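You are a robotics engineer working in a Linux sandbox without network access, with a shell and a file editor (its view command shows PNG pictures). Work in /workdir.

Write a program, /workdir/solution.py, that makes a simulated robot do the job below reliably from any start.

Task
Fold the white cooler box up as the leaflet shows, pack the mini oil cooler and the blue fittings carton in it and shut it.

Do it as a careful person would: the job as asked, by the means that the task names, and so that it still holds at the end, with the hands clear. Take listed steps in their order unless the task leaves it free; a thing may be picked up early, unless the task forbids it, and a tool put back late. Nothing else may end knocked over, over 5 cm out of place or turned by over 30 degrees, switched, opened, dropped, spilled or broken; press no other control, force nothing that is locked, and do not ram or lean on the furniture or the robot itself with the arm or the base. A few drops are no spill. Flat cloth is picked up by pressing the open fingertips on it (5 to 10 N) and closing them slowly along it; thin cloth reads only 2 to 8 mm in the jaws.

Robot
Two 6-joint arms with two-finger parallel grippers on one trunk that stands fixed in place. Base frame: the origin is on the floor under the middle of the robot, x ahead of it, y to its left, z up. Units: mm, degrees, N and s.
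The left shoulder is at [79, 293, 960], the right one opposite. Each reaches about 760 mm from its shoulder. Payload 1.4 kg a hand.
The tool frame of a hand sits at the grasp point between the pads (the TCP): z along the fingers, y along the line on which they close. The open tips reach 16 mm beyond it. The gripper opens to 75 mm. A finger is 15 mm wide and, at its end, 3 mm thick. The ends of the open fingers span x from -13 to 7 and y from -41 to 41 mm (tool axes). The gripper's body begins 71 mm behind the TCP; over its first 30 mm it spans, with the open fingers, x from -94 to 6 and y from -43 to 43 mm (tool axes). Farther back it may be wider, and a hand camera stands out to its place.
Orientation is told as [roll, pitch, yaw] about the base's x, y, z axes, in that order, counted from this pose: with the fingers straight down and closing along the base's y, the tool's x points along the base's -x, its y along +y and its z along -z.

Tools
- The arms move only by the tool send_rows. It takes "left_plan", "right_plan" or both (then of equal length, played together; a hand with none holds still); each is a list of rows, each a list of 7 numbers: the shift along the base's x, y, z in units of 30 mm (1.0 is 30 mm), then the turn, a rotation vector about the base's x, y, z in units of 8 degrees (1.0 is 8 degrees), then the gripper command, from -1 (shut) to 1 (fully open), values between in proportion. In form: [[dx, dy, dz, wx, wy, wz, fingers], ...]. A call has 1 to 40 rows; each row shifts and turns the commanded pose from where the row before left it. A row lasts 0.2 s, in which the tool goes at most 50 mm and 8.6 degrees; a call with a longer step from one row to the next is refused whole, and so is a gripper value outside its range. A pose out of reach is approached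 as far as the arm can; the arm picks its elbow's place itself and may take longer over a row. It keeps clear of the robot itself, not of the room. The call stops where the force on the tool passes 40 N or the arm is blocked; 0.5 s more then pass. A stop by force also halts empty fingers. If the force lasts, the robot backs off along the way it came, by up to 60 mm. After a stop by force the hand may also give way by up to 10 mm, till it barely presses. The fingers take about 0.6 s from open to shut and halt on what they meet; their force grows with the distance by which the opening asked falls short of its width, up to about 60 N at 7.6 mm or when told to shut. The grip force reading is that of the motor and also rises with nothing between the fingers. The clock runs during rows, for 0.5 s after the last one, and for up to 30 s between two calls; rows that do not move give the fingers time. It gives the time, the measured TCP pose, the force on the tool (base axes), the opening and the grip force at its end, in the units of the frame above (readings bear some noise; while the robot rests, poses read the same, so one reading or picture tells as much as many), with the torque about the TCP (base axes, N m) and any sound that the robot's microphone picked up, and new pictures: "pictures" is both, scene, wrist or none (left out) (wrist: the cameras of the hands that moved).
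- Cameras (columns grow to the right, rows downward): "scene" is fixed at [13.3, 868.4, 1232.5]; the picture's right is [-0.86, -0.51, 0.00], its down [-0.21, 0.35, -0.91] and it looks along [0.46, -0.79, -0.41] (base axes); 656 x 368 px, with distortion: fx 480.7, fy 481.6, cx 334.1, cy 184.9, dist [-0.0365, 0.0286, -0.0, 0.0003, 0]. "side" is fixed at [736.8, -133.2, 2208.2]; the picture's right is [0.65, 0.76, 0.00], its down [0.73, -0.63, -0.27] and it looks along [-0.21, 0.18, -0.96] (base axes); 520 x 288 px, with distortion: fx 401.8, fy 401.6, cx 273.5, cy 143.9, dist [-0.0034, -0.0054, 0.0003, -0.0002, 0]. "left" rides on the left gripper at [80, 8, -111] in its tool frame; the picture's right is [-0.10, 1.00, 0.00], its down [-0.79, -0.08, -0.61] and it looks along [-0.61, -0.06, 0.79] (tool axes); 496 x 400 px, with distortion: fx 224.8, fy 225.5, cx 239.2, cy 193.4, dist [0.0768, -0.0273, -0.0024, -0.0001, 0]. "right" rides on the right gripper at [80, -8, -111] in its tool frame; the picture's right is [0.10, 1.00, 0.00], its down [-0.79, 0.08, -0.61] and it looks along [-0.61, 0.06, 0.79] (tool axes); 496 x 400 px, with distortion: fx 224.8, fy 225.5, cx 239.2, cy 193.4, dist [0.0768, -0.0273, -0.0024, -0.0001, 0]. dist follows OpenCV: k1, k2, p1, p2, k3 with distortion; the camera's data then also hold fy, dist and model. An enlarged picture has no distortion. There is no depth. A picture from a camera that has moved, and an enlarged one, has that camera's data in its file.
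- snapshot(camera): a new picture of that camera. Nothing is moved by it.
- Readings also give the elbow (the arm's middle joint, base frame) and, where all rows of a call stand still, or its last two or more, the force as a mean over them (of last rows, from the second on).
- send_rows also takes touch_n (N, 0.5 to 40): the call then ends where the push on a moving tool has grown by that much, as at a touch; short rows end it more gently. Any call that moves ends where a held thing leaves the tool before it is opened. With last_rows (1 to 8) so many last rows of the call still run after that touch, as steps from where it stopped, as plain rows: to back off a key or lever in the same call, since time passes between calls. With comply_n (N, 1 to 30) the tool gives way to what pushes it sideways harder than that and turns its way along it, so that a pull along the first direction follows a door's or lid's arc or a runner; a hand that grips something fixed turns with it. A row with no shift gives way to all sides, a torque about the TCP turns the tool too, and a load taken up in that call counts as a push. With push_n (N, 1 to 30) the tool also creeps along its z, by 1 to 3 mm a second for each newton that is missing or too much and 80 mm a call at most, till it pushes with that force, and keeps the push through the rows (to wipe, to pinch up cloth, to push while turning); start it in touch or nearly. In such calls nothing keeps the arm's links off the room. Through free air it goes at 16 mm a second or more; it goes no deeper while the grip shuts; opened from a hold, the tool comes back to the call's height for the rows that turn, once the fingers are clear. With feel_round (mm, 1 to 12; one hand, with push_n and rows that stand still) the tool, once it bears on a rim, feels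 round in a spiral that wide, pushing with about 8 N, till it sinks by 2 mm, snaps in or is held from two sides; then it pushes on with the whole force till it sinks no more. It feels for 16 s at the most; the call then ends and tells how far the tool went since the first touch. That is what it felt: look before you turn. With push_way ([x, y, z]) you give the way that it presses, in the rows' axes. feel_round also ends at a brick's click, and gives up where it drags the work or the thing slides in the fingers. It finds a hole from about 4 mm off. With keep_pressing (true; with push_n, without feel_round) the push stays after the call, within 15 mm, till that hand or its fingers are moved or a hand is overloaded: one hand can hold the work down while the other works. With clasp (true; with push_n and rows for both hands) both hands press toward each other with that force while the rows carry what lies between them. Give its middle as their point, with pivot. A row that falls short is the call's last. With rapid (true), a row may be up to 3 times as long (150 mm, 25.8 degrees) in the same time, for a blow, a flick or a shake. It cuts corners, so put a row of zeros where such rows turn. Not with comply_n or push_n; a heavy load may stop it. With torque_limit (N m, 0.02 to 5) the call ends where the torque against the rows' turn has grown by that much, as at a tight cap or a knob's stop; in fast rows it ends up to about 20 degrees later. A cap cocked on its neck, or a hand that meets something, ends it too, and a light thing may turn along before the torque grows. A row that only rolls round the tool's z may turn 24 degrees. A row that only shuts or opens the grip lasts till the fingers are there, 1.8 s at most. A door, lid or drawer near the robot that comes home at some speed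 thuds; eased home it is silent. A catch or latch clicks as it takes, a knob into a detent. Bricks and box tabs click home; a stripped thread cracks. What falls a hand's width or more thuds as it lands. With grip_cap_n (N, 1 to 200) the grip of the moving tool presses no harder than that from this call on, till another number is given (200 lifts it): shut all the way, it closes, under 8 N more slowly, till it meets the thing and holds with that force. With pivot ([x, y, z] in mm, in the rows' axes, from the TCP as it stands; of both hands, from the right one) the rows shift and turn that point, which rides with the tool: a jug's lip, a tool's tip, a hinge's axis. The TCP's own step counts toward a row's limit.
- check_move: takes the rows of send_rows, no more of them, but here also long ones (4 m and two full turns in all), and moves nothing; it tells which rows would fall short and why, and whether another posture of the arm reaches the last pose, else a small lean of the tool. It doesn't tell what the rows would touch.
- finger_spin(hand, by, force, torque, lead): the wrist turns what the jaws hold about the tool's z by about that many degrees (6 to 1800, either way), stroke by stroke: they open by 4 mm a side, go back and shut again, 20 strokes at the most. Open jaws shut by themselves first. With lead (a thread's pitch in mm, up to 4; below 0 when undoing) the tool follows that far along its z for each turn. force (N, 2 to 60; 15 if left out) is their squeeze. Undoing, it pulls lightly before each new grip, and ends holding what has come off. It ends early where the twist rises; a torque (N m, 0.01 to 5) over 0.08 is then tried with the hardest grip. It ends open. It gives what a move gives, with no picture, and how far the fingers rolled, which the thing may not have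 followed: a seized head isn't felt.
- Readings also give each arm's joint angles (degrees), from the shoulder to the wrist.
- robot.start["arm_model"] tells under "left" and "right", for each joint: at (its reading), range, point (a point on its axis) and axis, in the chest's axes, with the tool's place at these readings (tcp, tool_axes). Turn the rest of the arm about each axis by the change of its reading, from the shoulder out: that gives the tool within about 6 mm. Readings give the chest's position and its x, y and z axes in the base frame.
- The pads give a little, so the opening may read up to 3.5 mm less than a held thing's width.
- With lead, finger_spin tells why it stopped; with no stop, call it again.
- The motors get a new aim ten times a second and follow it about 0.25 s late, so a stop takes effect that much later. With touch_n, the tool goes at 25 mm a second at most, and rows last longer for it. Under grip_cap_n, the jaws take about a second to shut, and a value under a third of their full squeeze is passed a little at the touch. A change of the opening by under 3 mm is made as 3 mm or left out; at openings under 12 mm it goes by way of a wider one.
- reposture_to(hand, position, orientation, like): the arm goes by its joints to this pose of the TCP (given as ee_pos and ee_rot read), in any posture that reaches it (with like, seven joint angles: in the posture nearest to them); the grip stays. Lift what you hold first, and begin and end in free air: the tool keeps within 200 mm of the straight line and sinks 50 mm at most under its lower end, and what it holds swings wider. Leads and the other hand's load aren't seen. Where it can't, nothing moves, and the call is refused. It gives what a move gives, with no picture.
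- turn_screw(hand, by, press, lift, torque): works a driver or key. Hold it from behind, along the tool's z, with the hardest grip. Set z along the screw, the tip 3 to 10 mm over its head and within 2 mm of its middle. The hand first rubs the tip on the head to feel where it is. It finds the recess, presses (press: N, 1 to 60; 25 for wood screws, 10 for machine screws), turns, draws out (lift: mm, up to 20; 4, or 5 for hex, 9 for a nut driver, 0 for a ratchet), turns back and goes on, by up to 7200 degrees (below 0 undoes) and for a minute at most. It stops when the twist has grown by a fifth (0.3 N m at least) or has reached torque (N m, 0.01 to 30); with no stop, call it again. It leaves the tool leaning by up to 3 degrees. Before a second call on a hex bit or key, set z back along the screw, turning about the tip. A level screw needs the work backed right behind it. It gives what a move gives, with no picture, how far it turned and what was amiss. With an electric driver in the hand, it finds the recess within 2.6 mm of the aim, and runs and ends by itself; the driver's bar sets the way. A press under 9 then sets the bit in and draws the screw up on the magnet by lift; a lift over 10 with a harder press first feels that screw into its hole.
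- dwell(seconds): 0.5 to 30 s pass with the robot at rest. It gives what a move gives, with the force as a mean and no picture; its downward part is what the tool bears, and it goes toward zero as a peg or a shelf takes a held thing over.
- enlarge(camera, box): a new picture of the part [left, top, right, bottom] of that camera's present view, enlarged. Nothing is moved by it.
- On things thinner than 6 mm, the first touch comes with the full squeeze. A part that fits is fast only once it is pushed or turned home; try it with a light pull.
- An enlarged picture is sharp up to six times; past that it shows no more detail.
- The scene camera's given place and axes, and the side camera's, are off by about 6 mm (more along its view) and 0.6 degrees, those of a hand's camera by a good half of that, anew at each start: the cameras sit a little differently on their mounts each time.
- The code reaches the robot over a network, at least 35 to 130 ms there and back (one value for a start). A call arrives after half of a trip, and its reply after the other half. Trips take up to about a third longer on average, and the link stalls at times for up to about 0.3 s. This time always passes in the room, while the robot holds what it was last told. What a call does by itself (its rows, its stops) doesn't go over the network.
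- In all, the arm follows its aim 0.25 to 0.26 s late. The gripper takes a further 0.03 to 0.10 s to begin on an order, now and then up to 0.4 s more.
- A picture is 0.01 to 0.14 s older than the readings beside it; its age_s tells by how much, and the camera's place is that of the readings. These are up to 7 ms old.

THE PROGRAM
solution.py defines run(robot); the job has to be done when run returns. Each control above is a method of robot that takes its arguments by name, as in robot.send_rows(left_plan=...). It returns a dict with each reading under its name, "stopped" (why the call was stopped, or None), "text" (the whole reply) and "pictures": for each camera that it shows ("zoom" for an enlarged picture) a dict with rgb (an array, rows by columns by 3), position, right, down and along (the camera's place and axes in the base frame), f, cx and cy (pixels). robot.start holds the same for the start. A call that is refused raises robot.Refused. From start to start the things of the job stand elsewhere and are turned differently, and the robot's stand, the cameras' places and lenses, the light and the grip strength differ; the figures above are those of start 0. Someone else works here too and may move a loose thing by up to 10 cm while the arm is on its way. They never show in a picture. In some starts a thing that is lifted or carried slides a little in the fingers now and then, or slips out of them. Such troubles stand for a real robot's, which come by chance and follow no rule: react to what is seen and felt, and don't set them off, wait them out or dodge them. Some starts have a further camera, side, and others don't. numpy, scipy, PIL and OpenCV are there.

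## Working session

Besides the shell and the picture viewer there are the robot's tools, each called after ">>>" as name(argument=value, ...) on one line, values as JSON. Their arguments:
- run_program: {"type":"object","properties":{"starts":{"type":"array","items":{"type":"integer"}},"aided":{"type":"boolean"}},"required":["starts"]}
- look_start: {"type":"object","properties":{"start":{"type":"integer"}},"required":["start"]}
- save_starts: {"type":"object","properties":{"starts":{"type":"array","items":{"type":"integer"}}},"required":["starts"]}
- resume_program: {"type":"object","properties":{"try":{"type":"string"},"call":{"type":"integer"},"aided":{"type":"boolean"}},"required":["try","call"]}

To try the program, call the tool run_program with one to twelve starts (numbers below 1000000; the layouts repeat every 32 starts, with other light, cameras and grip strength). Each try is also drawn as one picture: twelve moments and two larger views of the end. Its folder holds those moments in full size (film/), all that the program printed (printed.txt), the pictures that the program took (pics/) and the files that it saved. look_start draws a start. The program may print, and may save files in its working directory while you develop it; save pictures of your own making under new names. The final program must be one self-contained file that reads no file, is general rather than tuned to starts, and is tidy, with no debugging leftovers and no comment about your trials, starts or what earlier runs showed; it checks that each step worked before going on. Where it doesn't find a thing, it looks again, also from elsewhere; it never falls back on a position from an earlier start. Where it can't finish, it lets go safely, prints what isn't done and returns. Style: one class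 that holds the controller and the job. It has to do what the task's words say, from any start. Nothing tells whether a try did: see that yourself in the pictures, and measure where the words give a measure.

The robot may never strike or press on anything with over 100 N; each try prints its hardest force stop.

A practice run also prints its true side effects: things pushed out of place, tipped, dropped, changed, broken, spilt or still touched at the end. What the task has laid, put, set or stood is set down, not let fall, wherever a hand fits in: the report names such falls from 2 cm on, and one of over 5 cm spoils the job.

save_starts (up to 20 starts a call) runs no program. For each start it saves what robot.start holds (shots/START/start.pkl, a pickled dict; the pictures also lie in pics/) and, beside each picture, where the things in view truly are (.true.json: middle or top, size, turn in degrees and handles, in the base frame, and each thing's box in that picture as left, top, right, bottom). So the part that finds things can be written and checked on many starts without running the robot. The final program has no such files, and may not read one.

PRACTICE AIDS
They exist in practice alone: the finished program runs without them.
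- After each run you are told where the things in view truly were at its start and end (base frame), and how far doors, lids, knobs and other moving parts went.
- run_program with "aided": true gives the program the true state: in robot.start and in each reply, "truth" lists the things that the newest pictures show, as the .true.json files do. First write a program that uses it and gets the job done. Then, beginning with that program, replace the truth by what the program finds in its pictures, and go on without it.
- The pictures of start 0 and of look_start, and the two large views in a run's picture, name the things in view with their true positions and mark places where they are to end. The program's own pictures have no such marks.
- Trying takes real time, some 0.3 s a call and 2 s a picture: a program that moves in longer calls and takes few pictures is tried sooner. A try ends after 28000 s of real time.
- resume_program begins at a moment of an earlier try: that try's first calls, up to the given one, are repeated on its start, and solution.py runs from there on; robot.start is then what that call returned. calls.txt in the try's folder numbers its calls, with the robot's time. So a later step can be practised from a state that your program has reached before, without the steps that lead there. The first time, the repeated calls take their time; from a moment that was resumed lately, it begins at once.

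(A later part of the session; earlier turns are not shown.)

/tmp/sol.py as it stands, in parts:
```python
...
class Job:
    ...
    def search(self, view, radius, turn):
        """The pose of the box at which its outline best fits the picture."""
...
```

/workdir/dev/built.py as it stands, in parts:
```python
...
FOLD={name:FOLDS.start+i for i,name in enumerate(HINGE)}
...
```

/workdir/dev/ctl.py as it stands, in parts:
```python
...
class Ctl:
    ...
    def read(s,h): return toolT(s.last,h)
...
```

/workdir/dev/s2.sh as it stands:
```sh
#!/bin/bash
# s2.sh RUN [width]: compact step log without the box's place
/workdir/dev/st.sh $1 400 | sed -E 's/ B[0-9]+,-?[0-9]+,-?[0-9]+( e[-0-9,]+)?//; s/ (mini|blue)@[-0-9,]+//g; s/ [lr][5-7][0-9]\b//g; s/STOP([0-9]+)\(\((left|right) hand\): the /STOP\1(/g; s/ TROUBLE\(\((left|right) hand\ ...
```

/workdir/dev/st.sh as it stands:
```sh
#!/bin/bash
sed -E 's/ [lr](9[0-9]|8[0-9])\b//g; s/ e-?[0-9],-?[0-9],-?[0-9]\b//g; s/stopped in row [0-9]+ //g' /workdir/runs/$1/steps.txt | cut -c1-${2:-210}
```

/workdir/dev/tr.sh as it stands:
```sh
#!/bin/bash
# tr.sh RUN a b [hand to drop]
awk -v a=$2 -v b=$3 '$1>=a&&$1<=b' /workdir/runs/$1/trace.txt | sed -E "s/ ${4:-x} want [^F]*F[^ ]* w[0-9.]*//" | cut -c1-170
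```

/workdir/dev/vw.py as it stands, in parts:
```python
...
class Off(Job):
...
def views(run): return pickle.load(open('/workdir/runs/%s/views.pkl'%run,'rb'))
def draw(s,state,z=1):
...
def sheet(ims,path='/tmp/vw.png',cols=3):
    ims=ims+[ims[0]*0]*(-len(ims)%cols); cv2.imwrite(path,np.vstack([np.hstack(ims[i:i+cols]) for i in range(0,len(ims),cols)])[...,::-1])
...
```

```bash
cd /workdir; for n in 0 2; do echo == $n; bash dev/s2.sh 083_start$n 200 | tail -26; done
```

```text
== 0
 shiftblu:R(0,-1,0,24) r0! RF-42+31? [153 t274]
 carry:R(RS,20,30,-1) RF-42+31? [168 t297]
 earRF:R(0,1,0,152) TROUBLE(things have moved) [173 t305]
 earRF:R(0,1,28,152) RF88+0 [193 t341]
 earLF:R(12,1,0,70) LS90-0 LF35+0 [214 t382]
 earLF:R(0,-1,0,152) LF88+0 [234 t421]
 earLB:R(12,-1,0,152) NOTALLOWED TROUBLE(the robot has no room for this posture) [239 t432]
 earLB:R(0,-1,0,152) NOTALLOWED TROUBLE(the robot has no room for this posture) [244 t442]
 earLB:R(12,-1,28,152) NOTALLOWED TROUBLE(the robot has no room for this posture) [249 t453]
 earLB:R(0,-1,28,152) NOTALLOWED TROUBLE(the robot has no room for this posture) [254 t463]
 earLB:L(0,1,0,70) LB35+0 [277 t510]
 earLB:L(0,-1,0,152) LB87-0 [297 t551]
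 earRB:L(0,1,0,152) RB86+0 [319 t592]
 nipWT:R(26,-7,1,42) WT6-4 [332 t615]
 nipWT:R(26,0,1,42) IW11-4 RF83+4 [347 t636]
 hoistWT:R(0,0,1,28,75) FW36+1 RF88-1 [366 t669]
 roll:R(20,0,-1) DECIDE(51,59,58) FW52-0 WT54+5 IW62-6 [408 t742]
 roll:R(0,0,-1) TROUBLE(the inner wall does not go down) DECIDE(51,60,59) IW62-6 [446 t810]
 roll:R(0,25,-1) TROUBLE(the inner wall does not go down) DECIDE(51,56,57) WT43+3 [472 t849]
 roll:R(-20,12,-1) TROUBLE(the inner wall does not go down) DECIDE(51,51,53) [498 t892]
 roll:R(0,12,-1) TROUBLE(the inner wall does not go down) DECIDE(51,50,53) [527 t943]
 roll:R(-20,25,-1) TROUBLE(the inner wall does not go down) DECIDE(51,56,57) IW62-5 [553 t986]
 roll:R(-20,0,-1) TROUBLE(the inner wall does not go down) DECIDE(52,44,59) [579 t1036]
 roll:R(20,12,-1) TROUBLE(the inner wall does not go down) DECIDE(51,47,51) [604 t1083]
 roll:R(0,-12,-1) TROUBLE(the inner wall does not go down) DECIDE(51,49,54) [630 t1133]
 UNFINISHED Unfinished('lock the front wall')
== 2
 turnLS:L(48,0,-1,15) LS87-3 LF-13+2? LB-13+2? [73 t128]
 >380,215,-105 carry:L(LS,20,0,-1) [85 t146]
 nipRS:L(0,0,1,50) RS18-0 [100 t170]
 turnRS:L(0,-12,1,15) RS93-0 RF-42+31? RB-42+31? [116 t220]
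 >352,35,9 shiftmin:R(24,-1,0,24) RF-42+31? [134 t248]
 shiftblu:R(0,-1,0,24) TROUBLE(the blue fittings carton is not in the f) blue!15 RF-42+31? [147 t269]
 shiftblu:R(12,-1,0,24) RF-42+31? [162 t291]
 carry:R(RS,20,30,-1) RF-42+31? [177 t312]
 earRF:R(0,1,0,152) TROUBLE(things have moved) [182 t320]
 earRF:R(0,1,28,152) RS88+1 RF84+0 [200 t354]
 earLF:R(-12,-1,28,152) LF88+0 [222 t395]
 earLB:R(0,-1,0,152)! r8! LB87-0 [238 t435]
 earRB:L(0,1,0,152) l47 l21 RB86+0 [255 t474]
 nipWT:R(26,-7,1,42) WT10-3 [268 t496]
 hoistWT:R(22,-30,1,15,75) FW30+2 WT13-2 [286 t527]
 roll:R(20,0,-1) DECIDE(52,57,57) FW52+1 WT54+3 IW61-3 RF87+1 [327 t596]
 roll:R(0,0,-1) r32! TROUBLE(the inner wall does not go down) DECIDE(53,55,59) [365 t660]
 roll:R(-20,0,-1) l49 DECIDE(21,53,53) FW18+1 WT54-6 RF84+6? [405 t732]
 roll:R(20,12,-1) TROUBLE(the inner wall does not go down) DECIDE(28,74,78) FW25+2 WT51+7 IW61+27 RF87+1 [451 t813]
 roll:R(0,25,-1) r39 TROUBLE(the wall is not in the fingers) DECIDE(25,43,44) WT41+1 IW47-2 RF84+6? [492 t885]
 roll:R(0,12,-1) TROUBLE(the inner wall does not go down) DECIDE(25,43,53) WT51-11 IW60+2 [530 t953]
 roll:R(-20,-12,-1) TROUBLE(the inner wall does not go down) DECIDE(26,61,63) FW27+1 [572 t1034]
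 roll:R(-20,12,-1) TROUBLE(the inner wall does not go down) DECIDE(26,50,51) WT44-5 [622 t1124]
 roll:R(-20,25,-1) TROUBLE(the inner wall does not go down) DECIDE(28,35,62) WT44-12 [661 t1191]
 roll:R(20,25,-1) TROUBLE(the inner wall does not go down) DECIDE(28,35,64) WT44-12 IW60+5 [701 t1260]
 UNFINISHED Unfinished('lock the front wall')
```

```bash
cd /workdir; for n in 11 16; do echo == $n; bash dev/st.sh 083_start$n 230 | tail -14; done
```

```text
== 11
 nipLS:L(0,0,-1,50) l53 B383,104,-104 LS26+0 [55 t73]
 turnLS:L(0,12,-1,15) B384,112,-102 e11,-9,-1 LF-13+2? LS88-0 LB-13+2? [72 t121]
 >380,215,-105 carry:L(LS,20,0,-1) l69 B369,217,-103 e12,-7,-1 [87 t141]
 nipRS:L(0,0,1,50) l54 B369,219,-103 e12,-9,-1 RS26-0 [100 t162]
 turnRS:L(0,-22,1,15) B373,212,-104 e12,-10,-1 RF-18+7? RB-18+7? RS90-0 [118 t212]
 >352,35,9 shiftmin:R(0,-1,0,24) mini!12 mini@327,-83,753,82,0 e-69,121,-36 NOTALLOWED TROUBLE(the robot has no room for this posture) B373,212,-104 e12,-10,-1 RF-18+7? RB-18+7? [121 t219]
 shiftmin:R(-24,-1,0,10) SHORT122(row 7 (row 7: the arm would meet the robot's body; short by 4.0 mm and 2.0 degrees)) TROUBLE(a row fell short) r0! r61 B373,212,-104 e12,-11,-1 RB-18+7? [127 t232]
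 shiftmin:R(-24,-1,0,10) SHORT128(row 8 (row 8: the arm would meet the robot's body; short by 10.0 mm and 2.0 degrees)) TROUBLE(a row fell short) r0! r60 B373,212,-104 e12,-11,-1 RB-18+7? [132 t243]
 shiftmin:R(-24,-1,0,10) SHORT133(row 8 (row 8: the arm would meet the robot's body; short by 14.0 mm and 3.0 degrees)) TROUBLE(a row fell short) l74 r0! B373,212,-104 e12,-10,-1 [135 t250]
 shiftmin:R(-24,-1,0,10) SHORT136(row 1 (row 1: the arm would meet the robot's body; short by 7.0 mm and 2.0 degrees)) TROUBLE(a row fell short) r0! B373,212,-104 e12,-10,-1 [138 t254]
 shiftmin:R(-24,-1,0,10) SHORT139(row 1 (row 1: the arm would meet the robot's body; short by 6.0 mm and 2.0 degrees)) TROUBLE(a row fell short) r0! B373,212,-104 e12,-10,-1 [141 t257]
 shiftmin:R(-24,-1,0,10) SHORT142(row 1 (row 1: the arm would meet the robot's body; short by 5.0 mm and 1.0 degrees)) TROUBLE(a row fell short) r0! B373,212,-104 e12,-10,-1 [144 t260]
 shiftmin:R(-24,-1,0,10) r0! mini!12 mini!120 TROUBLE(something is not where it was) r0! mini!15 mini!120 r63 mini!15 mini@328,-74,753,82,0 B373,212,-104 e12,-10,-1 [150 t266]
 UNFINISHED Unfinished('move the mini oil cooler aside')
== 16
 blue@404,-12,756,11,0 mini@414,41,756,-171,0 B416,14,11 [496 t830]
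 liftRW:L(0,0,-1,0.15) r50 l72 r58 B416,13,11 e-3,-10,-1 WT87+4 IW92-4 BW52-27 LID12-11 [513 t861]
 l71 r61 blue@405,-14,756,11,0 mini@413,40,756,-170,0 B416,13,11 e-3,-10,-1 BW52-27 LID12-11 [515 t861]
 push:L(0,0,-90,32) r69 l68 tuck:R(0,12,-1) stop:L(0,0,-1) r1! TROUBLE(the lid did not come over) l74 r71 DECIDE(25,55,52) r67 B416,12,11 BW26-0 RB83-3 LID55+0 [534 t897]
 r65 blue@407,-27,756,12,0 mini@417,17,756,-168,0 B416,12,11 [536 t897]
 r68 B416,12,11 [538 t897]
 r67 B416,12,11 [540 t897]
 r69 B416,12,11 [542 t897]
 r66 B416,12,11 [544 t897]
 r66 B416,12,11 [546 t897]
 r66 B416,12,11 [548 t897]
 r67 B416,12,11 [550 t897]
 r66 B416,12,11 [552 t897]
 UNFINISHED Unfinished('pack the blue fittings carton')
```

```bash
cd /workdir; bash dev/tr.sh 083_start0 374 400 l | cut -c1-170; echo; bash dev/s2.sh 083_start16 200 | grep -n -A2 "roll"; cat dev/e9.py
```

```text
374 t686 r want 20,-149,62 at 20,-148,64 F-1,-1,-1 w37.2 |  B355,42,12 t0
376 t687 r want 20,-149,62 at 20,-149,63 F0,-0,-1 w37.2 |  B355,42,12 t0
377 t688 r want 20,-132,46 at 19,-132,47 F0,0,-1 w37.2 |  B355,42,12 t0
378 t689 r want 20,-118,56 at 18,-118,55 F-2,2,1 w37.2 | FW42 B355,42,12 t0
379 t690 r want 20,-90,69 at 18,-90,68 F0,2,1 w37.0 | FW66 WT14 IW14 B355,42,12 t0
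380 t691 r want 20,-59,70 at 19,-62,67 F2,2,-0 w37.0 | LF90 FW88 WT16 IW15 RF89 B355,42,12 t0
381 t693 r want 20,-51,64 at 18,-54,63 F2,4,-4 w37.2 | FW91 WT26 IW22 B355,42,12 t0
382 t694 r want 20,-49,54 at 18,-54,58 F3,1,-7 w30.4 | WT32 IW27 B355,42,12 t0
383 t696 r want 20,-47,45 at 19,-51,47 F2,-2,-8 w30.4 | WT64 B355,42,12 t0
384 t697 r want 20,-46,36 at 18,-52,36 F1,-1,-10 w30.4 | FW88 WT98 RS90 B355,42,12 t0
385 t698 r want 20,-47,24 at 18,-46,21 F-0,-1,-7 w30.4 | IW46 B355,42,12 t0
386 t700 r want 20,-61,22 at 17,-53,20 F2,3,-2 w17.8 | WT97 IW62 B355,42,12 t0
387 t702 r want 20,-61,22 at 17,-54,22 F3,5,0 w13.2 | WT76 IW92 B356,42,12 t0
388 t704 r want 20,-61,22 at 18,-55,22 F3,3,-2 w9.0 | WT70 IW108 B356,42,12 t0
389 t705 r want 20,-62,21 at 18,-56,22 F5,5,-1 w8.4 | IW110 B356,42,12 t0
390 t708 r want 20,-62,76 at 18,-62,76 F-1,0,0 w32.1 | IW109 B356,42,12 t0
391 t710 r want 20,-62,109 at 19,-63,107 F-1,0,0 w32.1 | LF88 FW52 WT54 IW62 RF88 B356,42,12 t0
392 t715 r want -77,-194,239 at -78,-195,239 F-0,-0,-1 w75.0 |  B356,42,12 t0
397 t728 r want -77,-195,239 at -78,-197,239 F-1,0,-1 w75.0 |  B356,42,12 t0
400 t734 r want -63,-198,239 at -62,-198,239 F-2,1,-1 w75.0 |  B356,42,12 t0

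22: roll:R(0,0,-1) DECIDE(90,79,100) WT77+3 IW102-2 FW90-0 RS90+1 [331 t580]
23- seat:L(0,0,-1) HEARD(click, click) WT94-3 IW85+3 [340 t598]
24- shiftmin:R(36,-1,0,24) r0! r0! [359 t620]
from dv import *
import built
class X(Dev):
    def __init__(s,robot,resume=None): super().__init__(robot,resume); s.mode=int(s.tb[2]>0 or s.tb[2]<-100); s.did=set()
    def roll_keys(s,along,tilt,spin):
        keys=super().roll_keys(along,tilt,spin)
        if 'seat' not in s.did: keys[-5:-3]=[keys[-3]]*2
        return keys
    def seat(s): s.did.add('seat'); super().seat()
    def pack(s,name):
        if name==CARTON and s.mode and 'drag' not in s.did:
            if not s.boxed(name): s.say('MISPLACE'); return s.shift(name,s.box@shift((-47,-26,1.5)))
            s.did.add('drag'); return s.drag(name,(s.box@BERTH[name]-s.goods[name])[:3,3]*(1,1,0))
        if name==COOLER and not s.mode and 'mis' not in s.did:
            s.say('MISPLACE'); s.shift(name,s.box@TF(rot(UP*4),(14,24,1.5))); s.did.add('mis'); return
        super().pack(name)
```

```bash
cd /workdir; bash dev/tr.sh 083_start0 415 437 l | cut -c1-170; echo;  bash dev/tr.sh 083_start0 452 470 l | cut -c1-170; echo; bash dev/tr.sh 083_start2 293 312 l | cut -c1-170;  bash dev/tr.sh 083_start2 335 356 l | cut -c1-170
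```

```text
415 t760 |  B356,42,12 t0
416 t761 r want 0,-60,72 at 0,-60,71 F-2,-0,0 w37.0 |  B356,42,12 t0
418 t763 r want -0,-60,72 at -1,-60,71 F0,0,-0 w37.0 |  B356,42,12 t0
419 t764 r want -0,-80,58 at -2,-80,59 F-1,0,-0 w37.0 | FW40 B356,42,12 t0
420 t765 r want -0,-72,49 at -4,-71,49 F1,0,-2 w37.0 | FW44 WT56 IW64 B356,42,12 t0
421 t766 r want 0,-59,46 at -4,-67,46 F1,4,-5 w37.0 | LF94 FW48 WT58 IW65 RF94 B356,42,12 t0
422 t767 r want -0,-47,38 at -3,-57,45 F3,4,-7 w37.0 | LF114 FW60 WT56 RF114 B356,42,12 t0
423 t768 r want -0,-47,44 at -3,-58,45 F1,4,-8 w37.2 |  B356,42,12 t0
424 t770 r want -0,-49,54 at -3,-58,45 F-0,1,-6 w32.8 | LS92 FW64 WT43 IW79 RS92 B356,42,12 t0
425 t771 r want -0,-47,45 at -4,-57,44 F3,2,-9 w33.0 | FW65 WT38 IW84 B356,42,12 t0
426 t773 r want -0,-46,36 at -4,-57,43 F1,3,-16 w33.0 |  B356,42,12 t0
427 t774 r want -0,-47,24 at -4,-56,42 F1,3,-19 w32.8 |  B356,42,12 t0
428 t776 r want -0,-49,111 at 2,-55,108 F-2,0,1 w44.3 | LF89 FW52 WT54 IW62 RF89 B356,42,12 t0
429 t779 |  B356,42,12 t0
430 t784 r want -78,-195,239 at -76,-196,238 F-2,-1,-1 w75.0 |  B356,42,12 t0
435 t796 r want -77,-195,239 at -78,-197,238 F-1,-1,-0 w75.0 |  B356,42,12 t0

452 t825 |  B356,42,12 t0
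453 t827 |  B356,42,12 t0
454 t828 r want -0,-60,71 at 1,-60,71 F-0,-0,-1 w37.0 |  B356,42,12 t0
456 t830 r want -0,-60,71 at 1,-59,71 F-1,1,-0 w37.0 |  B356,42,12 t0
457 t832 r want -0,-80,58 at 1,-79,60 F1,-0,-1 w37.0 | FW40 B356,42,12 t0
458 t833 r want -0,-72,49 at -2,-72,48 F1,-0,-2 w37.2 | FW43 WT58 IW65 B356,42,12 t0
459 t834 r want -0,-59,45 at -1,-67,47 F3,6,-6 w37.0 | LF100 FW48 RF100 B356,42,12 t0
460 t835 r want -0,-47,38 at 2,-54,45 F4,6,-10 w37.6 | LF113 FW60 WT55 IW67 RF113 B356,42,12 t0
461 t836 r want -0,-47,43 at 1,-54,45 F2,2,-8 w37.4 |  B356,42,12 t0
462 t837 r want -0,-49,54 at 0,-55,45 F-3,-0,1 w34.0 | FW66 WT22 IW99 B356,42,12 t0
463 t839 r want 0,-47,45 at -1,-54,43 F1,1,-9 w34.2 | FW68 WT14 IW106 B356,42,12 t0
464 t840 r want -0,-46,36 at -2,-54,42 F3,3,-16 w34.4 |  B356,42,12 t0
465 t842 r want -0,-47,24 at -1,-53,41 F6,6,-22 w34.9 | WT16 IW104 B356,42,12 t0
466 t844 r want -11,-49,108 at -9,-50,111 F1,1,2 w47.5 | LF89 FW51 WT43 IW62 RF89 B356,42,12 t0
467 t846 |  B356,42,12 t0
468 t849 r want -77,-195,239 at -77,-193,240 F2,0,1 w75.0 |  B356,42,12 t0

293 t542 r want 20,-158,49 at 20,-159,51 F1,0,-1 w37.0 |  B352,37,8 t0
294 t543 r want 20,-158,49 at 20,-158,49 F-0,0,-1 w37.0 |  B352,37,8 t0
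296 t544 r want 20,-158,49 at 20,-158,49 F0,-0,-1 w37.0 |  B352,37,8 t0
297 t546 r want 20,-137,37 at 19,-136,37 F0,-0,0 w37.0 |  B352,37,8 t0
298 t547 r want 20,-125,50 at 15,-125,49 F-2,-0,2 w36.8 | FW39 B352,37,8 t0
299 t548 r want 20,-97,68 at 18,-97,66 F0,2,2 w36.8 | FW62 WT15 RF86 B352,37,8 t0
300 t549 r want 20,-62,72 at 17,-62,70 F2,2,-0 w36.8 | LF90 FW90 WT18 IW6 RF90 B352,37,8 t0
301 t550 r want 20,-50,63 at 17,-53,63 F2,4,-6 w36.8 | WT34 IW14 B352,37,8 t0
302 t552 r want 20,-49,54 at 18,-50,57 F2,2,-8 w30.0 | WT50 B352,37,8 t0
303 t553 r want 20,-47,45 at 19,-49,42 F3,-1,-6 w30.0 | FW90 WT92 RS89 B352,37,8 t0
304 t555 r want 20,-46,36 at 19,-51,37 F1,-0,-11 w30.0 | WT98 IW20 B352,37,8 t0
305 t556 r want 20,-47,24 at 18,-45,16 F1,-1,-5 w30.0 | IW49 B352,37,8 t0
306 t558 r want 20,-61,22 at 17,-52,15 F2,2,-1 w20.0 | WT96 IW63 B352,37,8 t0
307 t560 r want 20,-61,22 at 17,-56,16 F2,2,0 w8.8 | FW90 WT70 IW110 B352,37,8 t0
308 t561 r want 20,-62,21 at 17,-56,16 F3,4,0 w8.8 | WT73 IW107 B352,37,8 t0
309 t563 r want 20,-62,76 at 19,-60,75 F0,0,1 w31.5 | WT70 IW108 B352,37,8 t0
310 t566 r want 20,-62,109 at 19,-60,108 F0,1,1 w31.5 | LS89 LF88 FW52 WT54 IW61 RF87 B353,36,8 t0
311 t570 r want -67,-203,239 at -67,-203,240 F-1,-0,-1 w75.0 |  B353,36,8 t0
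335 t615 r want -0,-58,71 at -0,-58,72 F1,-1,-0 w37.0 |  B353,36,8 t0
337 t616 r want -0,-58,71 at -0,-58,72 F0,-0,-0 w37.0 |  B353,36,8 t0
338 t617 r want -0,-79,58 at 1,-78,60 F0,-1,-1 w37.0 | FW45 B353,36,8 t0
339 t618 r want -0,-71,49 at 0,-72,49 F-1,0,-2 w37.0 | WT56 IW62 B353,36,8 t0
340 t619 r want -0,-59,45 at 1,-63,47 F1,0,-2 w37.0 | LS90 LF95 FW55 WT58 IW64 B353,36,8 t0
341 t620 r want -0,-48,38 at 2,-56,46 F1,3,-6 w37.0 | LF107 FW60 RF89 B353,36,8 t0
342 t622 r want -0,-47,44 at 2,-56,45 F-1,3,-7 w37.2 |  B353,36,8 t0
343 t624 r want 0,-49,54 at 2,-56,44 F-1,1,-2 w33.5 | LS92 LF109 FW66 WT36 IW86 B353,36,8 t0
344 t625 r want -0,-47,45 at 2,-55,43 F-1,1,-10 w33.8 | FW68 WT30 IW91 B353,36,8 t0
345 t626 r want -0,-46,36 at 2,-54,42 F1,3,-14 w34.0 |  B353,36,8 t0
346 t628 r want -0,-47,24 at 2,-53,42 F-0,5,-20 w34.0 | FW70 WT28 IW93 B353,36,8 t0
347 t630 r want 0,-49,111 at 5,-51,112 F-1,0,0 w45.8 | LS89 LF88 FW52 WT54 IW61 RF87 B353,36,8 t0
348 t633 |  B353,36,8 t0
349 t635 r want -67,-202,239 at -66,-204,242 F-2,-0,-0 w74.8 |  B353,36,8 t0
354 t646 r want -68,-202,239 at -70,-205,240 F-2,-0,-1 w74.8 |  B353,36,8 t0
```

```bash
cd /workdir; cat > dev/rl.py <<'EOF'
import glob,re,sys
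for f in sorted(glob.glob('/workdir/runs/0[789][0-9]_*/trace.txt')+glob.glob('/workdir/runs/1[0-9][0-9]_*/trace.txt')):
    run=f.split('/')[-2]
    if int(run[:3])<int(sys.argv[1]): continue
    L=open(f).read().split('\n'); st={}; seq=[]
    for l in L:
        if l.startswith('##'):
            if 'roll:' in l: print(run,re.search(r'roll:\S+',l).group(0),' '.join(seq[-8:]),'|',' '.join(re.findall(r'HEARD\([^)]*\)|TROUBLE\([^)]*\)',l))[:60])
            seq=[]; continue
        if '|' not in l or 'STOPTEXT' in l: continue
        a,b=l.split('|')[:2]; st.update({k:int(v) for k,v in re.findall(r'\b(FW|WT|IW)(-?\d+)',b)})
        m=re.search(r'r want (-?\d+),(-?\d+),(-?\d+) at \S+ F\S+ w(\d+)',a)
        if m and int(m.group(3))<120: seq.append('%s/%s/%s:w%s'%(st.get('FW'),st.get('WT'),st.get('IW'),m.group(4)))
EOF
python3 dev/rl.py 77 | cut -c1-230 | head -50
```

```text
078_start3 roll:R(20,0,-1) 66/53/15:w37 80/62/15:w37 75/77/21:w30 75/88/23:w30 75/86/26:w30 75/84/30:w30 82/65/18:w42 52/47/14:w42 | TROUBLE(the inner wall does not go down)
078_start3 roll:R(0,0,-1) 84/67/16:w36 84/67/18:w37 81/74/21:w30 81/88/24:w30 81/86/29:w30 83/83/38:w30 80/64/20:w42 52/48/16:w42 | TROUBLE(the inner wall does not go down)
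078_start3 roll:R(20,12,-1) 52/48/16:w31 52/48/16:w31 52/48/16:w31 52/48/16:w31 32/93/26:w32 0/93/19:w4 34/74/22:w16 27/52/16:w16 | TROUBLE(the wall is not in the fingers)
078_start6 roll:R(20,0,-1) 90/98/51:w28 89/95/64:w20 90/76/104:w8 90/79/101:w9 90/80/100:w10 90/80/100:w9 89/80/99:w32 89/80/99:w32 | HEARD(click, click)
078_start8 roll:R(20,0,-1) 89/44/115:w17 91/58/122:w8 91/59/120:w8 91/60/120:w10 91/60/120:w12 91/58/121:w8 52/32/69:w31 52/32/69:w31 | 
078_start8 roll:R(-20,25,-1) 78/36/77:w37 74/36/82:w37 70/38/85:w30 70/38/85:w30 70/38/86:w30 80/34/95:w30 52/32/69:w42 52/32/69:w42 | TROUBLE(the inner wall does not go down)
078_start8 roll:R(0,0,-1) 52/32/69:w31 52/32/69:w31 52/32/69:w31 52/32/69:w31 37/39/82:w31 0/28/82:w4 28/34/76:w15 28/32/69:w15 | TROUBLE(the wall is not in the fingers)
078_start8 roll:R(0,25,-1) 28/32/69:w32 28/32/69:w32 28/32/69:w32 28/32/69:w32 21/32/69:w32 21/32/69:w0 21/32/69:w13 21/32/69:w13 | TROUBLE(the wall is not in the fingers)
078_start8 roll:R(-20,12,-1) 21/32/69:w31 21/32/69:w31 21/32/69:w31 20/32/69:w31 20/32/69:w0 20/32/69:w12 20/32/69:w12 | TROUBLE(the wall is not in the fingers)
078_start8 roll:R(20,12,-1) 0/44/120:w31 0/36/112:w10 0/38/108:w8 0/38/106:w6 0/38/108:w5 0/36/99:w5 22/32/69:w32 22/32/69:w32 | 
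078_start8 roll:R(20,0,-1) 22/32/69:w32 22/32/69:w32 22/32/69:w32 22/32/69:w32 18/31/68:w32 18/31/68:w1 18/31/68:w12 18/31/68:w12 | TROUBLE(the wall is not in the fingers)
078_start8 roll:R(-20,0,-1) 18/31/68:w32 18/31/68:w32 18/31/68:w32 18/31/68:w32 18/31/68:w32 18/31/68:w0 18/31/68:w13 18/31/68:w13 | TROUBLE(the wall is not in the fingers)
078_start8 roll:R(-20,25,-1) 18/31/68:w31 18/31/68:w31 18/31/68:w31 18/31/68:w31 18/31/68:w31 18/31/68:w0 18/31/68:w12 18/31/68:w12 | TROUBLE(the wall is not in the fingers)
078_start9 roll:R(20,0,-1) 88/97/52:w30 90/71/109:w9 90/74/106:w9 90/76/104:w9 90/79/101:w17 90/79/101:w9 90/79/100:w31 90/79/100:w31 | HEARD(click, click)
080_start11 roll:R(-20,25,-1) 44/15/5:w37 43/16/6:w30 43/16/6:w30 40/24/11:w30 46/26/13:w31 89/1/-4:w2 74/12/4:w12 44/11/4:w12 | TROUBLE(the wall is not in the fingers)
080_start12 roll:R(20,0,-1) 88/97/60:w30 90/70/111:w8 90/74/107:w9 90/76/104:w10 90/79/101:w11 90/79/101:w8 90/79/100:w31 90/79/100:w31 | HEARD(click, click)
080_start3 roll:R(20,0,-1) 88/96/63:w18 88/79/88:w13 90/70/108:w9 90/74/106:w9 90/80/101:w10 90/77/104:w9 90/77/102:w32 90/77/102:w32 | HEARD(click, click)
080_start8 roll:R(20,0,-1) 88/97/52:w31 90/70/110:w8 90/74/107:w9 90/75/105:w9 90/78/102:w11 90/76/104:w8 90/76/102:w31 90/76/102:w31 | 
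081_start10 roll:R(20,0,-1) 91/98/41:w30 91/98/59:w19 91/70/110:w8 91/75/106:w9 91/80/100:w11 91/80/100:w9 89/80/99:w32 89/80/99:w32 | HEARD(click, click)
081_start11 roll:R(-20,25,-1) 88/98/47:w30 88/94/65:w18 90/70/109:w9 90/74/106:w9 90/80/101:w11 90/80/101:w9 90/80/100:w32 90/80/100:w32 | HEARD(click, click)
081_start13 roll:R(20,0,-1) 90/98/51:w30 90/94/65:w21 90/74/107:w8 90/77/104:w9 90/80/101:w10 90/80/101:w9 90/80/100:w31 90/80/100:w31 | HEARD(click, click)
081_start4 roll:R(20,0,-1) 90/96/62:w19 90/73/97:w12 90/73/108:w8 90/75/105:w9 90/80/101:w11 90/80/101:w9 90/80/100:w32 90/80/100:w32 | HEARD(click, click)
082_start0 roll:R(20,0,-1) 86/20/11:w37 90/30/17:w37 90/36/19:w30 85/77/19:w30 84/91/21:w30 84/91/23:w30 84/68/13:w42 49/50/10:w42 | TROUBLE(the inner wall does not go down)
082_start0 roll:R(0,0,-1) 81/70/11:w37 81/74/11:w37 74/82/15:w31 73/92/16:w31 73/92/18:w31 73/92/19:w31 80/69/12:w42 49/52/10:w42 | TROUBLE(the inner wall does not go down)
082_start0 roll:R(20,12,-1) 82/73/12:w37 82/76/12:w37 76/83/15:w31 75/92/15:w31 75/91/18:w31 75/90/20:w31 82/71/12:w42 49/53/10:w42 | TROUBLE(the inner wall does not go down)
082_start0 roll:R(-20,0,-1) 81/74/12:w36 81/78/12:w36 76/85/15:w31 76/92/15:w31 76/91/18:w31 76/90/20:w30 80/70/12:w42 49/54/10:w42 | TROUBLE(the inner wall does not go down)
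082_start0 roll:R(0,25,-1) 49/60/11:w36 | TROUBLE(something is not where it was)
082_start0 roll:R(-20,12,-1) 49/54/10:w36 | TROUBLE(something is not where it was)
082_start0 roll:R(20,25,-1) 49/56/10:w36 | TROUBLE(something is not where it was)
082_start0 roll:R(0,12,-1) 49/56/10:w36 | TROUBLE(something is not where it was)
082_start0 roll:R(0,25,-1) 49/56/10:w36 | TROUBLE(something is not where it was)
082_start1 roll:R(-20,12,-1) 91/98/48:w31 89/96/63:w20 90/72/108:w8 90/75/106:w8 90/75/106:w8 90/75/106:w8 90/77/102:w32 90/77/102:w32 | 
082_start14 roll:R(0,0,-1) 91/98/52:w28 89/95/64:w21 90/77/103:w8 90/78/102:w9 90/78/102:w9 90/78/102:w9 90/78/101:w31 90/78/101:w31 | 
083_start0 roll:R(20,0,-1) 88/98/27:w30 88/98/46:w30 88/97/62:w17 88/76/92:w13 88/70/108:w9 88/70/110:w8 88/70/109:w32 52/54/62:w32 | 
083_start0 roll:R(0,0,-1) 48/58/65:w37 60/56/65:w37 60/56/65:w37 64/43/79:w32 65/38/84:w33 65/38/84:w33 65/38/84:w32 52/54/62:w44 | TROUBLE(the inner wall does not go down)
083_start0 roll:R(0,25,-1) 48/58/65:w37 60/55/67:w37 60/55/67:w37 66/22/99:w34 68/14/106:w34 68/14/106:w34 68/16/104:w34 51/43/62:w47 | TROUBLE(the inner wall does not go down)
083_start0 roll:R(-20,12,-1) 63/53/69:w37 63/52/70:w37 63/52/70:w37 68/24/99:w32 69/20/103:w33 71/18/105:w33 72/16/108:w33 52/43/62:w46 | TROUBLE(the inner wall does not go down)
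083_start0 roll:R(0,12,-1) 64/53/68:w37 64/52/69:w37 64/52/69:w37 69/30/94:w32 71/22/101:w31 72/20/104:w31 74/18/107:w31 51/43/62:w43 | TROUBLE(the inner wall does not go down)
083_start0 roll:R(-20,25,-1) 60/53/69:w36 60/51/71:w37 60/51/72:w37 66/20/102:w33 68/15/107:w33 69/15/107:w33 70/15/107:w34 51/42/62:w46 | TROUBLE(the inner wall does not go down)
083_start0 roll:R(-20,0,-1) 62/53/69:w37 62/53/69:w37 62/53/69:w37 66/30/93:w32 68/23/100:w32 69/23/101:w32 70/20/103:w32 52/42/62:w44 | TROUBLE(the inner wall does not go down)
083_start0 roll:R(20,12,-1) 62/52/68:w37 62/52/70:w37 62/52/70:w37 64/41/81:w31 66/36/87:w31 66/36/88:w31 66/36/88:w31 52/42/62:w42 | TROUBLE(the inner wall does not go down)
083_start0 roll:R(0,-12,-1) 62/51/68:w36 63/52/70:w36 63/52/70:w37 66/34/88:w31 67/28/95:w31 67/27/96:w31 69/26/98:w31 52/42/62:w43 | TROUBLE(the inner wall does not go down)
083_start16 roll:R(0,0,-1) 89/80/12:w31 86/94/16:w31 88/98/46:w31 88/94/65:w18 90/70/108:w9 90/72/108:w8 90/77/102:w31 90/77/102:w31 | 
083_start2 roll:R(20,0,-1) 90/92/14:w30 90/98/20:w30 90/98/49:w30 90/96/63:w20 90/70/110:w8 90/73/107:w8 90/70/108:w31 52/54/61:w31 | 
083_start2 roll:R(0,0,-1) 55/58/64:w37 60/58/64:w37 60/58/64:w37 66/36/86:w33 68/30/91:w33 68/30/91:w34 70/28/93:w34 52/54/61:w45 | TROUBLE(the inner wall does not go down)
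083_start2 roll:R(-20,0,-1) 12/76/74:w29 16/76/80:w29 0/71/80:w32 0/76/84:w30 0/60/71:w9 0/57/60:w4 18/54/60:w31 18/54/60:w31 | 
083_start2 roll:R(20,12,-1) 54/43/81:w33 47/54/70:w37 50/54/70:w37 62/24/98:w34 62/24/98:w34 62/24/98:w34 62/27/94:w35 25/51/61:w47 | TROUBLE(the inner wall does not go down)
083_start2 roll:R(0,25,-1) 0/52/64:w37 0/51/61:w37 15/48/52:w30 10/48/52:w30 8/48/52:w30 0/54/52:w30 2/73/26:w2 24/41/47:w14 | TROUBLE(the wall is not in the fingers)
083_start2 roll:R(0,12,-1) 33/56/61:w37 32/60/66:w37 34/62/66:w37 44/42/84:w32 40/58/69:w30 40/60/68:w30 40/61/66:w30 24/51/60:w41 | TROUBLE(the inner wall does not go down)
083_start2 roll:R(-20,-12,-1) 60/33/90:w34 51/54/66:w37 57/56/66:w37 64/32/90:w34 66/25/96:w34 66/25/96:w34 66/25/96:w34 27/51/60:w47 | TROUBLE(the inner wall does not go down)
```

```bash
cd /workdir; bash dev/s2.sh 083_start16 200 | sed -n 23,40p; bash dev/tr.sh 083_start16 498 530 | cut -c1-210
```

```text
 seat:L(0,0,-1) HEARD(click, click) WT94-3 IW85+3 [340 t598]
 shiftmin:R(36,-1,0,24) r0! r0! [359 t620]
 shiftblu:R(24,-1,0,24) r26! [379 t643]
 >530,0,50 carry:L(RS,0,-30,1) [392 t662]
 nipRW:L(0,0,-1,50) RW26-0 [404 t680]
 turnRW:L(0,12,-1,28) RW97+1 [421 t711]
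 nipLW:L(0,0,1,50) LW27-0 [436 t732]
 turnLW:L(0,0,1,28) LW97+1 [450 t761]
 nipTK:L(0,0,1,34) TK16+2 [465 t784]
 turnTK:L(0,-12,-1,15) TK52-1 [482 t811]
 >410,10,10 carry:R(LS,20,0,-1) [495 t830]
 [496 t830]
 liftRW:L(0,0,-1,0.15) WT87+4 IW92-4 BW52-27 LID12-11 [513 t861]
 BW52-27 LID12-11 [515 t861]
 push:L(0,0,-90,32) tuck:R(0,12,-1) stop:L(0,0,-1) r1! TROUBLE(the lid did not come over) DECIDE(25,55,52) BW26-0 RB83-3 LID55+0 [534 t897]
 [536 t897]
 [538 t897]
 [540 t897]
500 t842 r want -19,-24,42 at -19,-23,44 F-0,0,-2 w0.0 |  B416,14,11 t0
501 t842 r want -19,-24,42 at -21,-25,39 F-1,1,-1 w0.0 |  B416,14,11 t0
502 t843 r want -19,-24,42 at -20,-25,41 F-0,-0,-0 w0.0 |  B416,14,11 t0
503 t845 r want -19,-24,28 at -27,-27,25 F2,1,-13 w0.0 |  B416,14,11 t0
504 t846 l want 81,195,50 at 82,195,51 F-1,-0,-1 w25.5 r want -19,-24,28 at -27,-27,25 F1,-0,-13 w0.0 |  B416,14,11 t0
506 t847 l want 81,195,50 at 82,195,51 F0,1,0 w25.5 r want -19,-24,28 at -27,-27,25 F2,0,-13 w0.0 |  B416,14,11 t0
507 t848 l want 85,195,20 at 85,195,21 F1,-1,-1 w25.5 r want -19,-24,28 at -27,-27,25 F1,1,-13 w0.0 |  B416,14,11 t0
508 t853 l want 85,98,122 at 87,116,111 F-1,-5,4 w2.8 r want -19,-24,28 at -26,-30,30 F2,1,-16 w0.0 | WT87 IW92 RS89 RB79 LID34 RW94 B419,12,10 t6
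510 t859 l want 81,148,109 at 79,146,108 F1,-1,1 w22.4 r want -19,-24,28 at -27,-29,25 F1,1,-13 w0.0 | BW52 RB78 LID12 RW96 B416,13,11 t0
511 t861 l want 81,148,140 at 80,146,137 F-1,1,1 w22.4 r want -19,-24,136 at -18,-25,138 F0,-0,1 w0.0 |  B416,13,11 t0
516 t873 l want -0,271,161 at -0,271,161 F-0,0,0 w0.0 r want -0,-69,135 at 2,-68,137 F3,0,0 w0.0 |  B416,13,11 t0
519 t879 r want 0,-69,61 at -0,-67,63 F-0,0,-0 w0.0 |  B416,13,11 t0
520 t880 r want 0,-69,61 at -1,-70,60 F2,-0,-0 w0.0 |  B416,13,11 t0
521 t881 r want 0,-69,61 at -2,-67,61 F2,-1,0 w0.0 |  B416,13,11 t0
522 t883 r want 0,-69,47 at -4,-69,43 F3,1,-13 w0.0 |  B416,13,11 t0
523 t884 l want 0,271,76 at -1,271,76 F1,-0,1 w0.0 r want 0,-69,47 at -4,-69,43 F1,2,-13 w0.0 |  B416,13,11 t0
525 t886 l want 0,271,77 at -1,271,76 F0,-1,-1 w0.0 r want 1,-69,47 at -3,-70,43 F1,2,-14 w0.0 |  B416,13,11 t0
526 t890 l want -0,-0,88 at -1,-2,92 F2,-2,-2 w0.0 r want 1,-69,47 at -3,-69,43 F-0,3,-15 w0.0 | FW91 BW55 LW140 RB134 LID98 RW141 B416,13,12 t0
527 t892 r want -0,-66,128 at -1,-64,131 F-2,0,-1 w56.7 | FW89 LB135 B416,13,12 t0
529 t895 l want -0,13,137 at -0,14,136 F1,-1,-0 w12.6 | BW44 LW118 RB131 LID88 RW120 B416,12,11 t0
530 t897 l want -67,184,239 at -64,183,242 F-1,1,-1 w74.9 r want -129,-150,239 at -128,-149,241 F-2,-0,-1 w74.5 | LB87 BW26 LW97 RB83 LID55 RW97 B416,12,11 t0
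```

```bash
cd /workdir/dev; python3 - <<'EOF'
from vw import *
print([(r['n'],r['name'][0]) for r in views('083_start16') if 495<r['n']<540])
EOF
ls ../runs/083_start16/ ../runs/083_start16/film
```

```text
[(496, 'r'), (499, 'r'), (499, 'l'), (505, 'l'), (513, 'l'), (513, 'r'), (515, 'l'), (515, 'r'), (518, 'r'), (518, 'l'), (524, 'l'), (528, 'r'), (532, 'l'), (532, 'r'), (534, 'l'), (534, 'r'), (536, 'l'), (536, 'r'), (538, 'l'), (538, 'r')]
../runs/083_start16/:
calls.txt
film
film.png
jl.pkl
pics
printed.txt
snaps.pkl
solution.py
steps.txt
trace.txt
views.pkl

../runs/083_start16/film:
00_0s.png
01_36s.png
02_72s.png
03_115s.png
04_153s.png
05_232s.png
06_288s.png
07_407s.png
08_514s.png
09_636s.png
10_873s.png
11_945s.png
```

```bash
cd /workdir/dev; python3 - <<'EOF'
from vw import *
V=views('083_start16'); ims=[]
for n,h in((505,'l'),(513,'l'),(513,'r'),(518,'l'),(518,'r'),(524,'l')):
    r=[r for r in V if r['n']==n and r['name'][0]==h][0]; s=Off(r); ims.append(draw(s,r['after'])); print(n,h,{k:(round(r['after'][FOLD[k]]),r['tf'][k]) for k in('BW','LID','RW','LW','TK','RB','LB')})
sheet(ims)
EOF
```

```text
505 l {'BW': (0, 0.0), 'LID': (0, -0.0), 'RW': (97, 96.8), 'LW': (95, 96.5), 'TK': (52, 52.4), 'RB': (76, 77.1), 'LB': (88, 86.6)}
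513 l {'BW': (23, 52.0), 'LID': (0, 11.5), 'RW': (96, 96.5), 'LW': (94, 96.5), 'TK': (52, 52.3), 'RB': (76, 77.6), 'LB': (87, 86.7)}
513 r {'BW': (25, 52.0), 'LID': (0, 11.5), 'RW': (96, 96.5), 'LW': (97, 96.5), 'TK': (53, 52.3), 'RB': (77, 77.6), 'LB': (88, 86.7)}
518 l {'BW': (25, 52.0), 'LID': (0, 11.5), 'RW': (96, 96.5), 'LW': (97, 96.5), 'TK': (55, 52.3), 'RB': (78, 77.6), 'LB': (88, 86.7)}
518 r {'BW': (25, 52.0), 'LID': (0, 11.5), 'RW': (96, 96.5), 'LW': (97, 96.5), 'TK': (51, 52.3), 'RB': (78, 77.6), 'LB': (88, 86.7)}
524 l {'BW': (25, 52.0), 'LID': (0, 11.5), 'RW': (96, 96.5), 'LW': (97, 96.5), 'TK': (55, 52.3), 'RB': (79, 77.6), 'LB': (88, 86.7)}
```

View /tmp/vw.png

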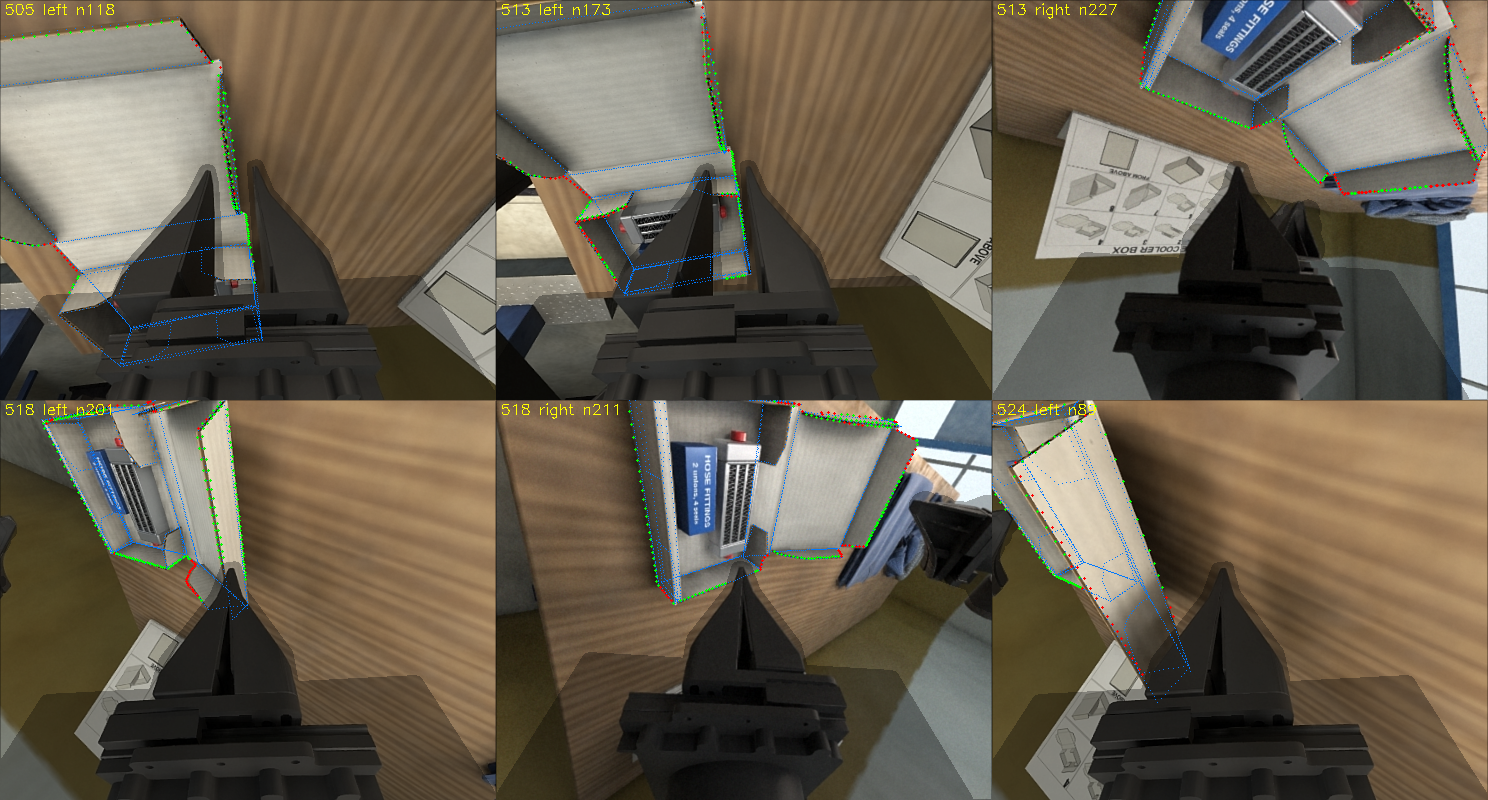

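```bash
cd /workdir; grep -o "^[0-9]* t[0-9]*.*RB[0-9-]*" runs/083_start16/trace.txt | sed -E 's/^([0-9]+ t[0-9]+).*(RB-?[0-9]+).*/\1 \2/' | tr '\n' ';' | cut -c1-900; echo; bash dev/s2.sh 083_start16 200 | sed -n 1,22p; for f in runs/08[0-3]_*/steps.txt; do echo $f $(grep -o "ear[RL]B:[RL]([^)]*)\|[RL]B[0-9]\+[+-][0-9]*" $f | tr '\n' ' '); done | cut -c1-250
```

```text
34 t50 RB1;124 t204 RB-2;125 t207 RB-13;127 t234 RB-16;268 t473 RB133;270 t481 RB78;508 t853 RB79;510 t859 RB78;526 t890 RB134;529 t895 RB131;530 t897 RB83;

 ffl0 ffr0 ffl1 ffr1 r0! edges 240,-170 [20 t15]
 >380,215,-105 >375,215,-80 >375,215,-80 STOP25(arm was blocke) [29 t40]
 l47 slid to 375,215,-80 r43 [38 t53]
 nipLS:L(0,0,-1,50) LS26-0 [50 t73]
 turnLS:L(48,0,-1,28) LF-9-2? LS87-2 LB-9-2? [67 t120]
 >380,215,-105 shiftmin:L(36,-1,0,24) l0! l0! [87 t147]
 carry:L(LS,20,0,-1) l5 [101 t168]
 nipRS:L(0,0,1,50) STOP109(held thing left) l0! RS20-1 [114 t188]
 turnRS:L(0,-12,1,15) RF-16+5? RS89-0 RB-16-0 [131 t238]
 >352,35,9 shiftmin:R(36,-1,0,24) [150 t265]
 shiftblu:R(-24,1,180,24) r31! r37! [169 t291]
 carry:R(RS,0,15,-1) r3! TROUBLE(something is not where it was) [172 t294]
 carry:R(RS,20,30,-1) r0! TROUBLE(something is not where it was) [175 t299]
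 carry:R(RS,-25,15,-1) r29 [187 t319]
 earRF:R(0,1,0,152) r49 RF87-0 [207 t353]
 earLF:R(-12,-1,28,152) LF87+0 [226 t391]
 earLB:R(0,-1,0,152) NOTALLOWED TROUBLE(the robot has no room for this posture) [231 t405]
 earLB:R(0,-1,28,152) LB87-0 [253 t444]
 earRB:L(12,1,0,152) RS82-0 RB78+1 [273 t483]
 nipWT:R(26,0,1,42) WT11-2 RF82+5 [286 t505]
 hoistWT:R(0,0,1,15,88) WT14-1 FW44+1 RF87-0 [302 t537]
 roll:R(0,0,-1) DECIDE(90,79,100) WT77+3 IW102-2 FW90-0 RS90+1 [331 t580]
runs/080_start11/steps.txt earLB:R(0,-1,0,152) earLB:R(0,-1,28,152) LB87+0 earRB:L(0,1,0,152) RB86+1
runs/080_start12/steps.txt earLB:R(0,-1,0,152) LB87+1 earRB:L(0,1,0,152) RB86+1
runs/080_start3/steps.txt earLB:R(0,-1,0,152) LB88+0 earRB:L(0,1,0,152) RB86+1
runs/080_start8/steps.txt earLB:R(0,-1,0,152) LB87+1 earRB:L(0,1,0,152) RB84+0
runs/081_start10/steps.txt earLB:R(0,-1,0,152) LB88+0 earRB:L(0,1,0,152) RB88+0
runs/081_start11/steps.txt earLB:R(0,-1,0,152) earLB:R(0,-1,28,152) LB87+0 earRB:L(0,1,0,152) RB86+0
runs/081_start13/steps.txt earLB:R(0,-1,0,152) LB88+0 earRB:L(0,1,0,152) RB86+0 RB90-3
runs/081_start4/steps.txt earLB:R(0,-1,0,152) earLB:R(0,-1,28,152) LB87-0 earRB:L(0,1,0,152) RB87+1
runs/082_start0/steps.txt earLB:R(0,-1,0,152) LB88+0 earRB:L(0,1,0,152) RB87+0
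runs/082_start1/steps.txt earLB:R(0,-1,0,152) LB88+0 earRB:L(0,1,0,152) RB86+0
runs/082_start14/steps.txt earLB:R(0,-1,0,152) earLB:L(-12,-1,28,152) LB87-0 earRB:L(0,1,0,152) RB85+0 RB89-3
runs/082_start16/steps.txt
runs/083_start0/steps.txt earLB:R(12,-1,0,152) earLB:R(0,-1,0,152) earLB:R(12,-1,28,152) earLB:R(0,-1,28,152) earLB:L(0,1,0,70) LB35+0 earLB:L(0,-1,0,152) LB87-0 earRB:L(0,1,0,152) RB86+0
runs/083_start11/steps.txt
runs/083_start16/steps.txt earLB:R(0,-1,0,152) earLB:R(0,-1,28,152) LB87-0 earRB:L(12,1,0,152) RB78+1 RB83-3
runs/083_start2/steps.txt earLB:R(0,-1,0,152) LB87-0 earRB:L(0,1,0,152) RB86+0
```

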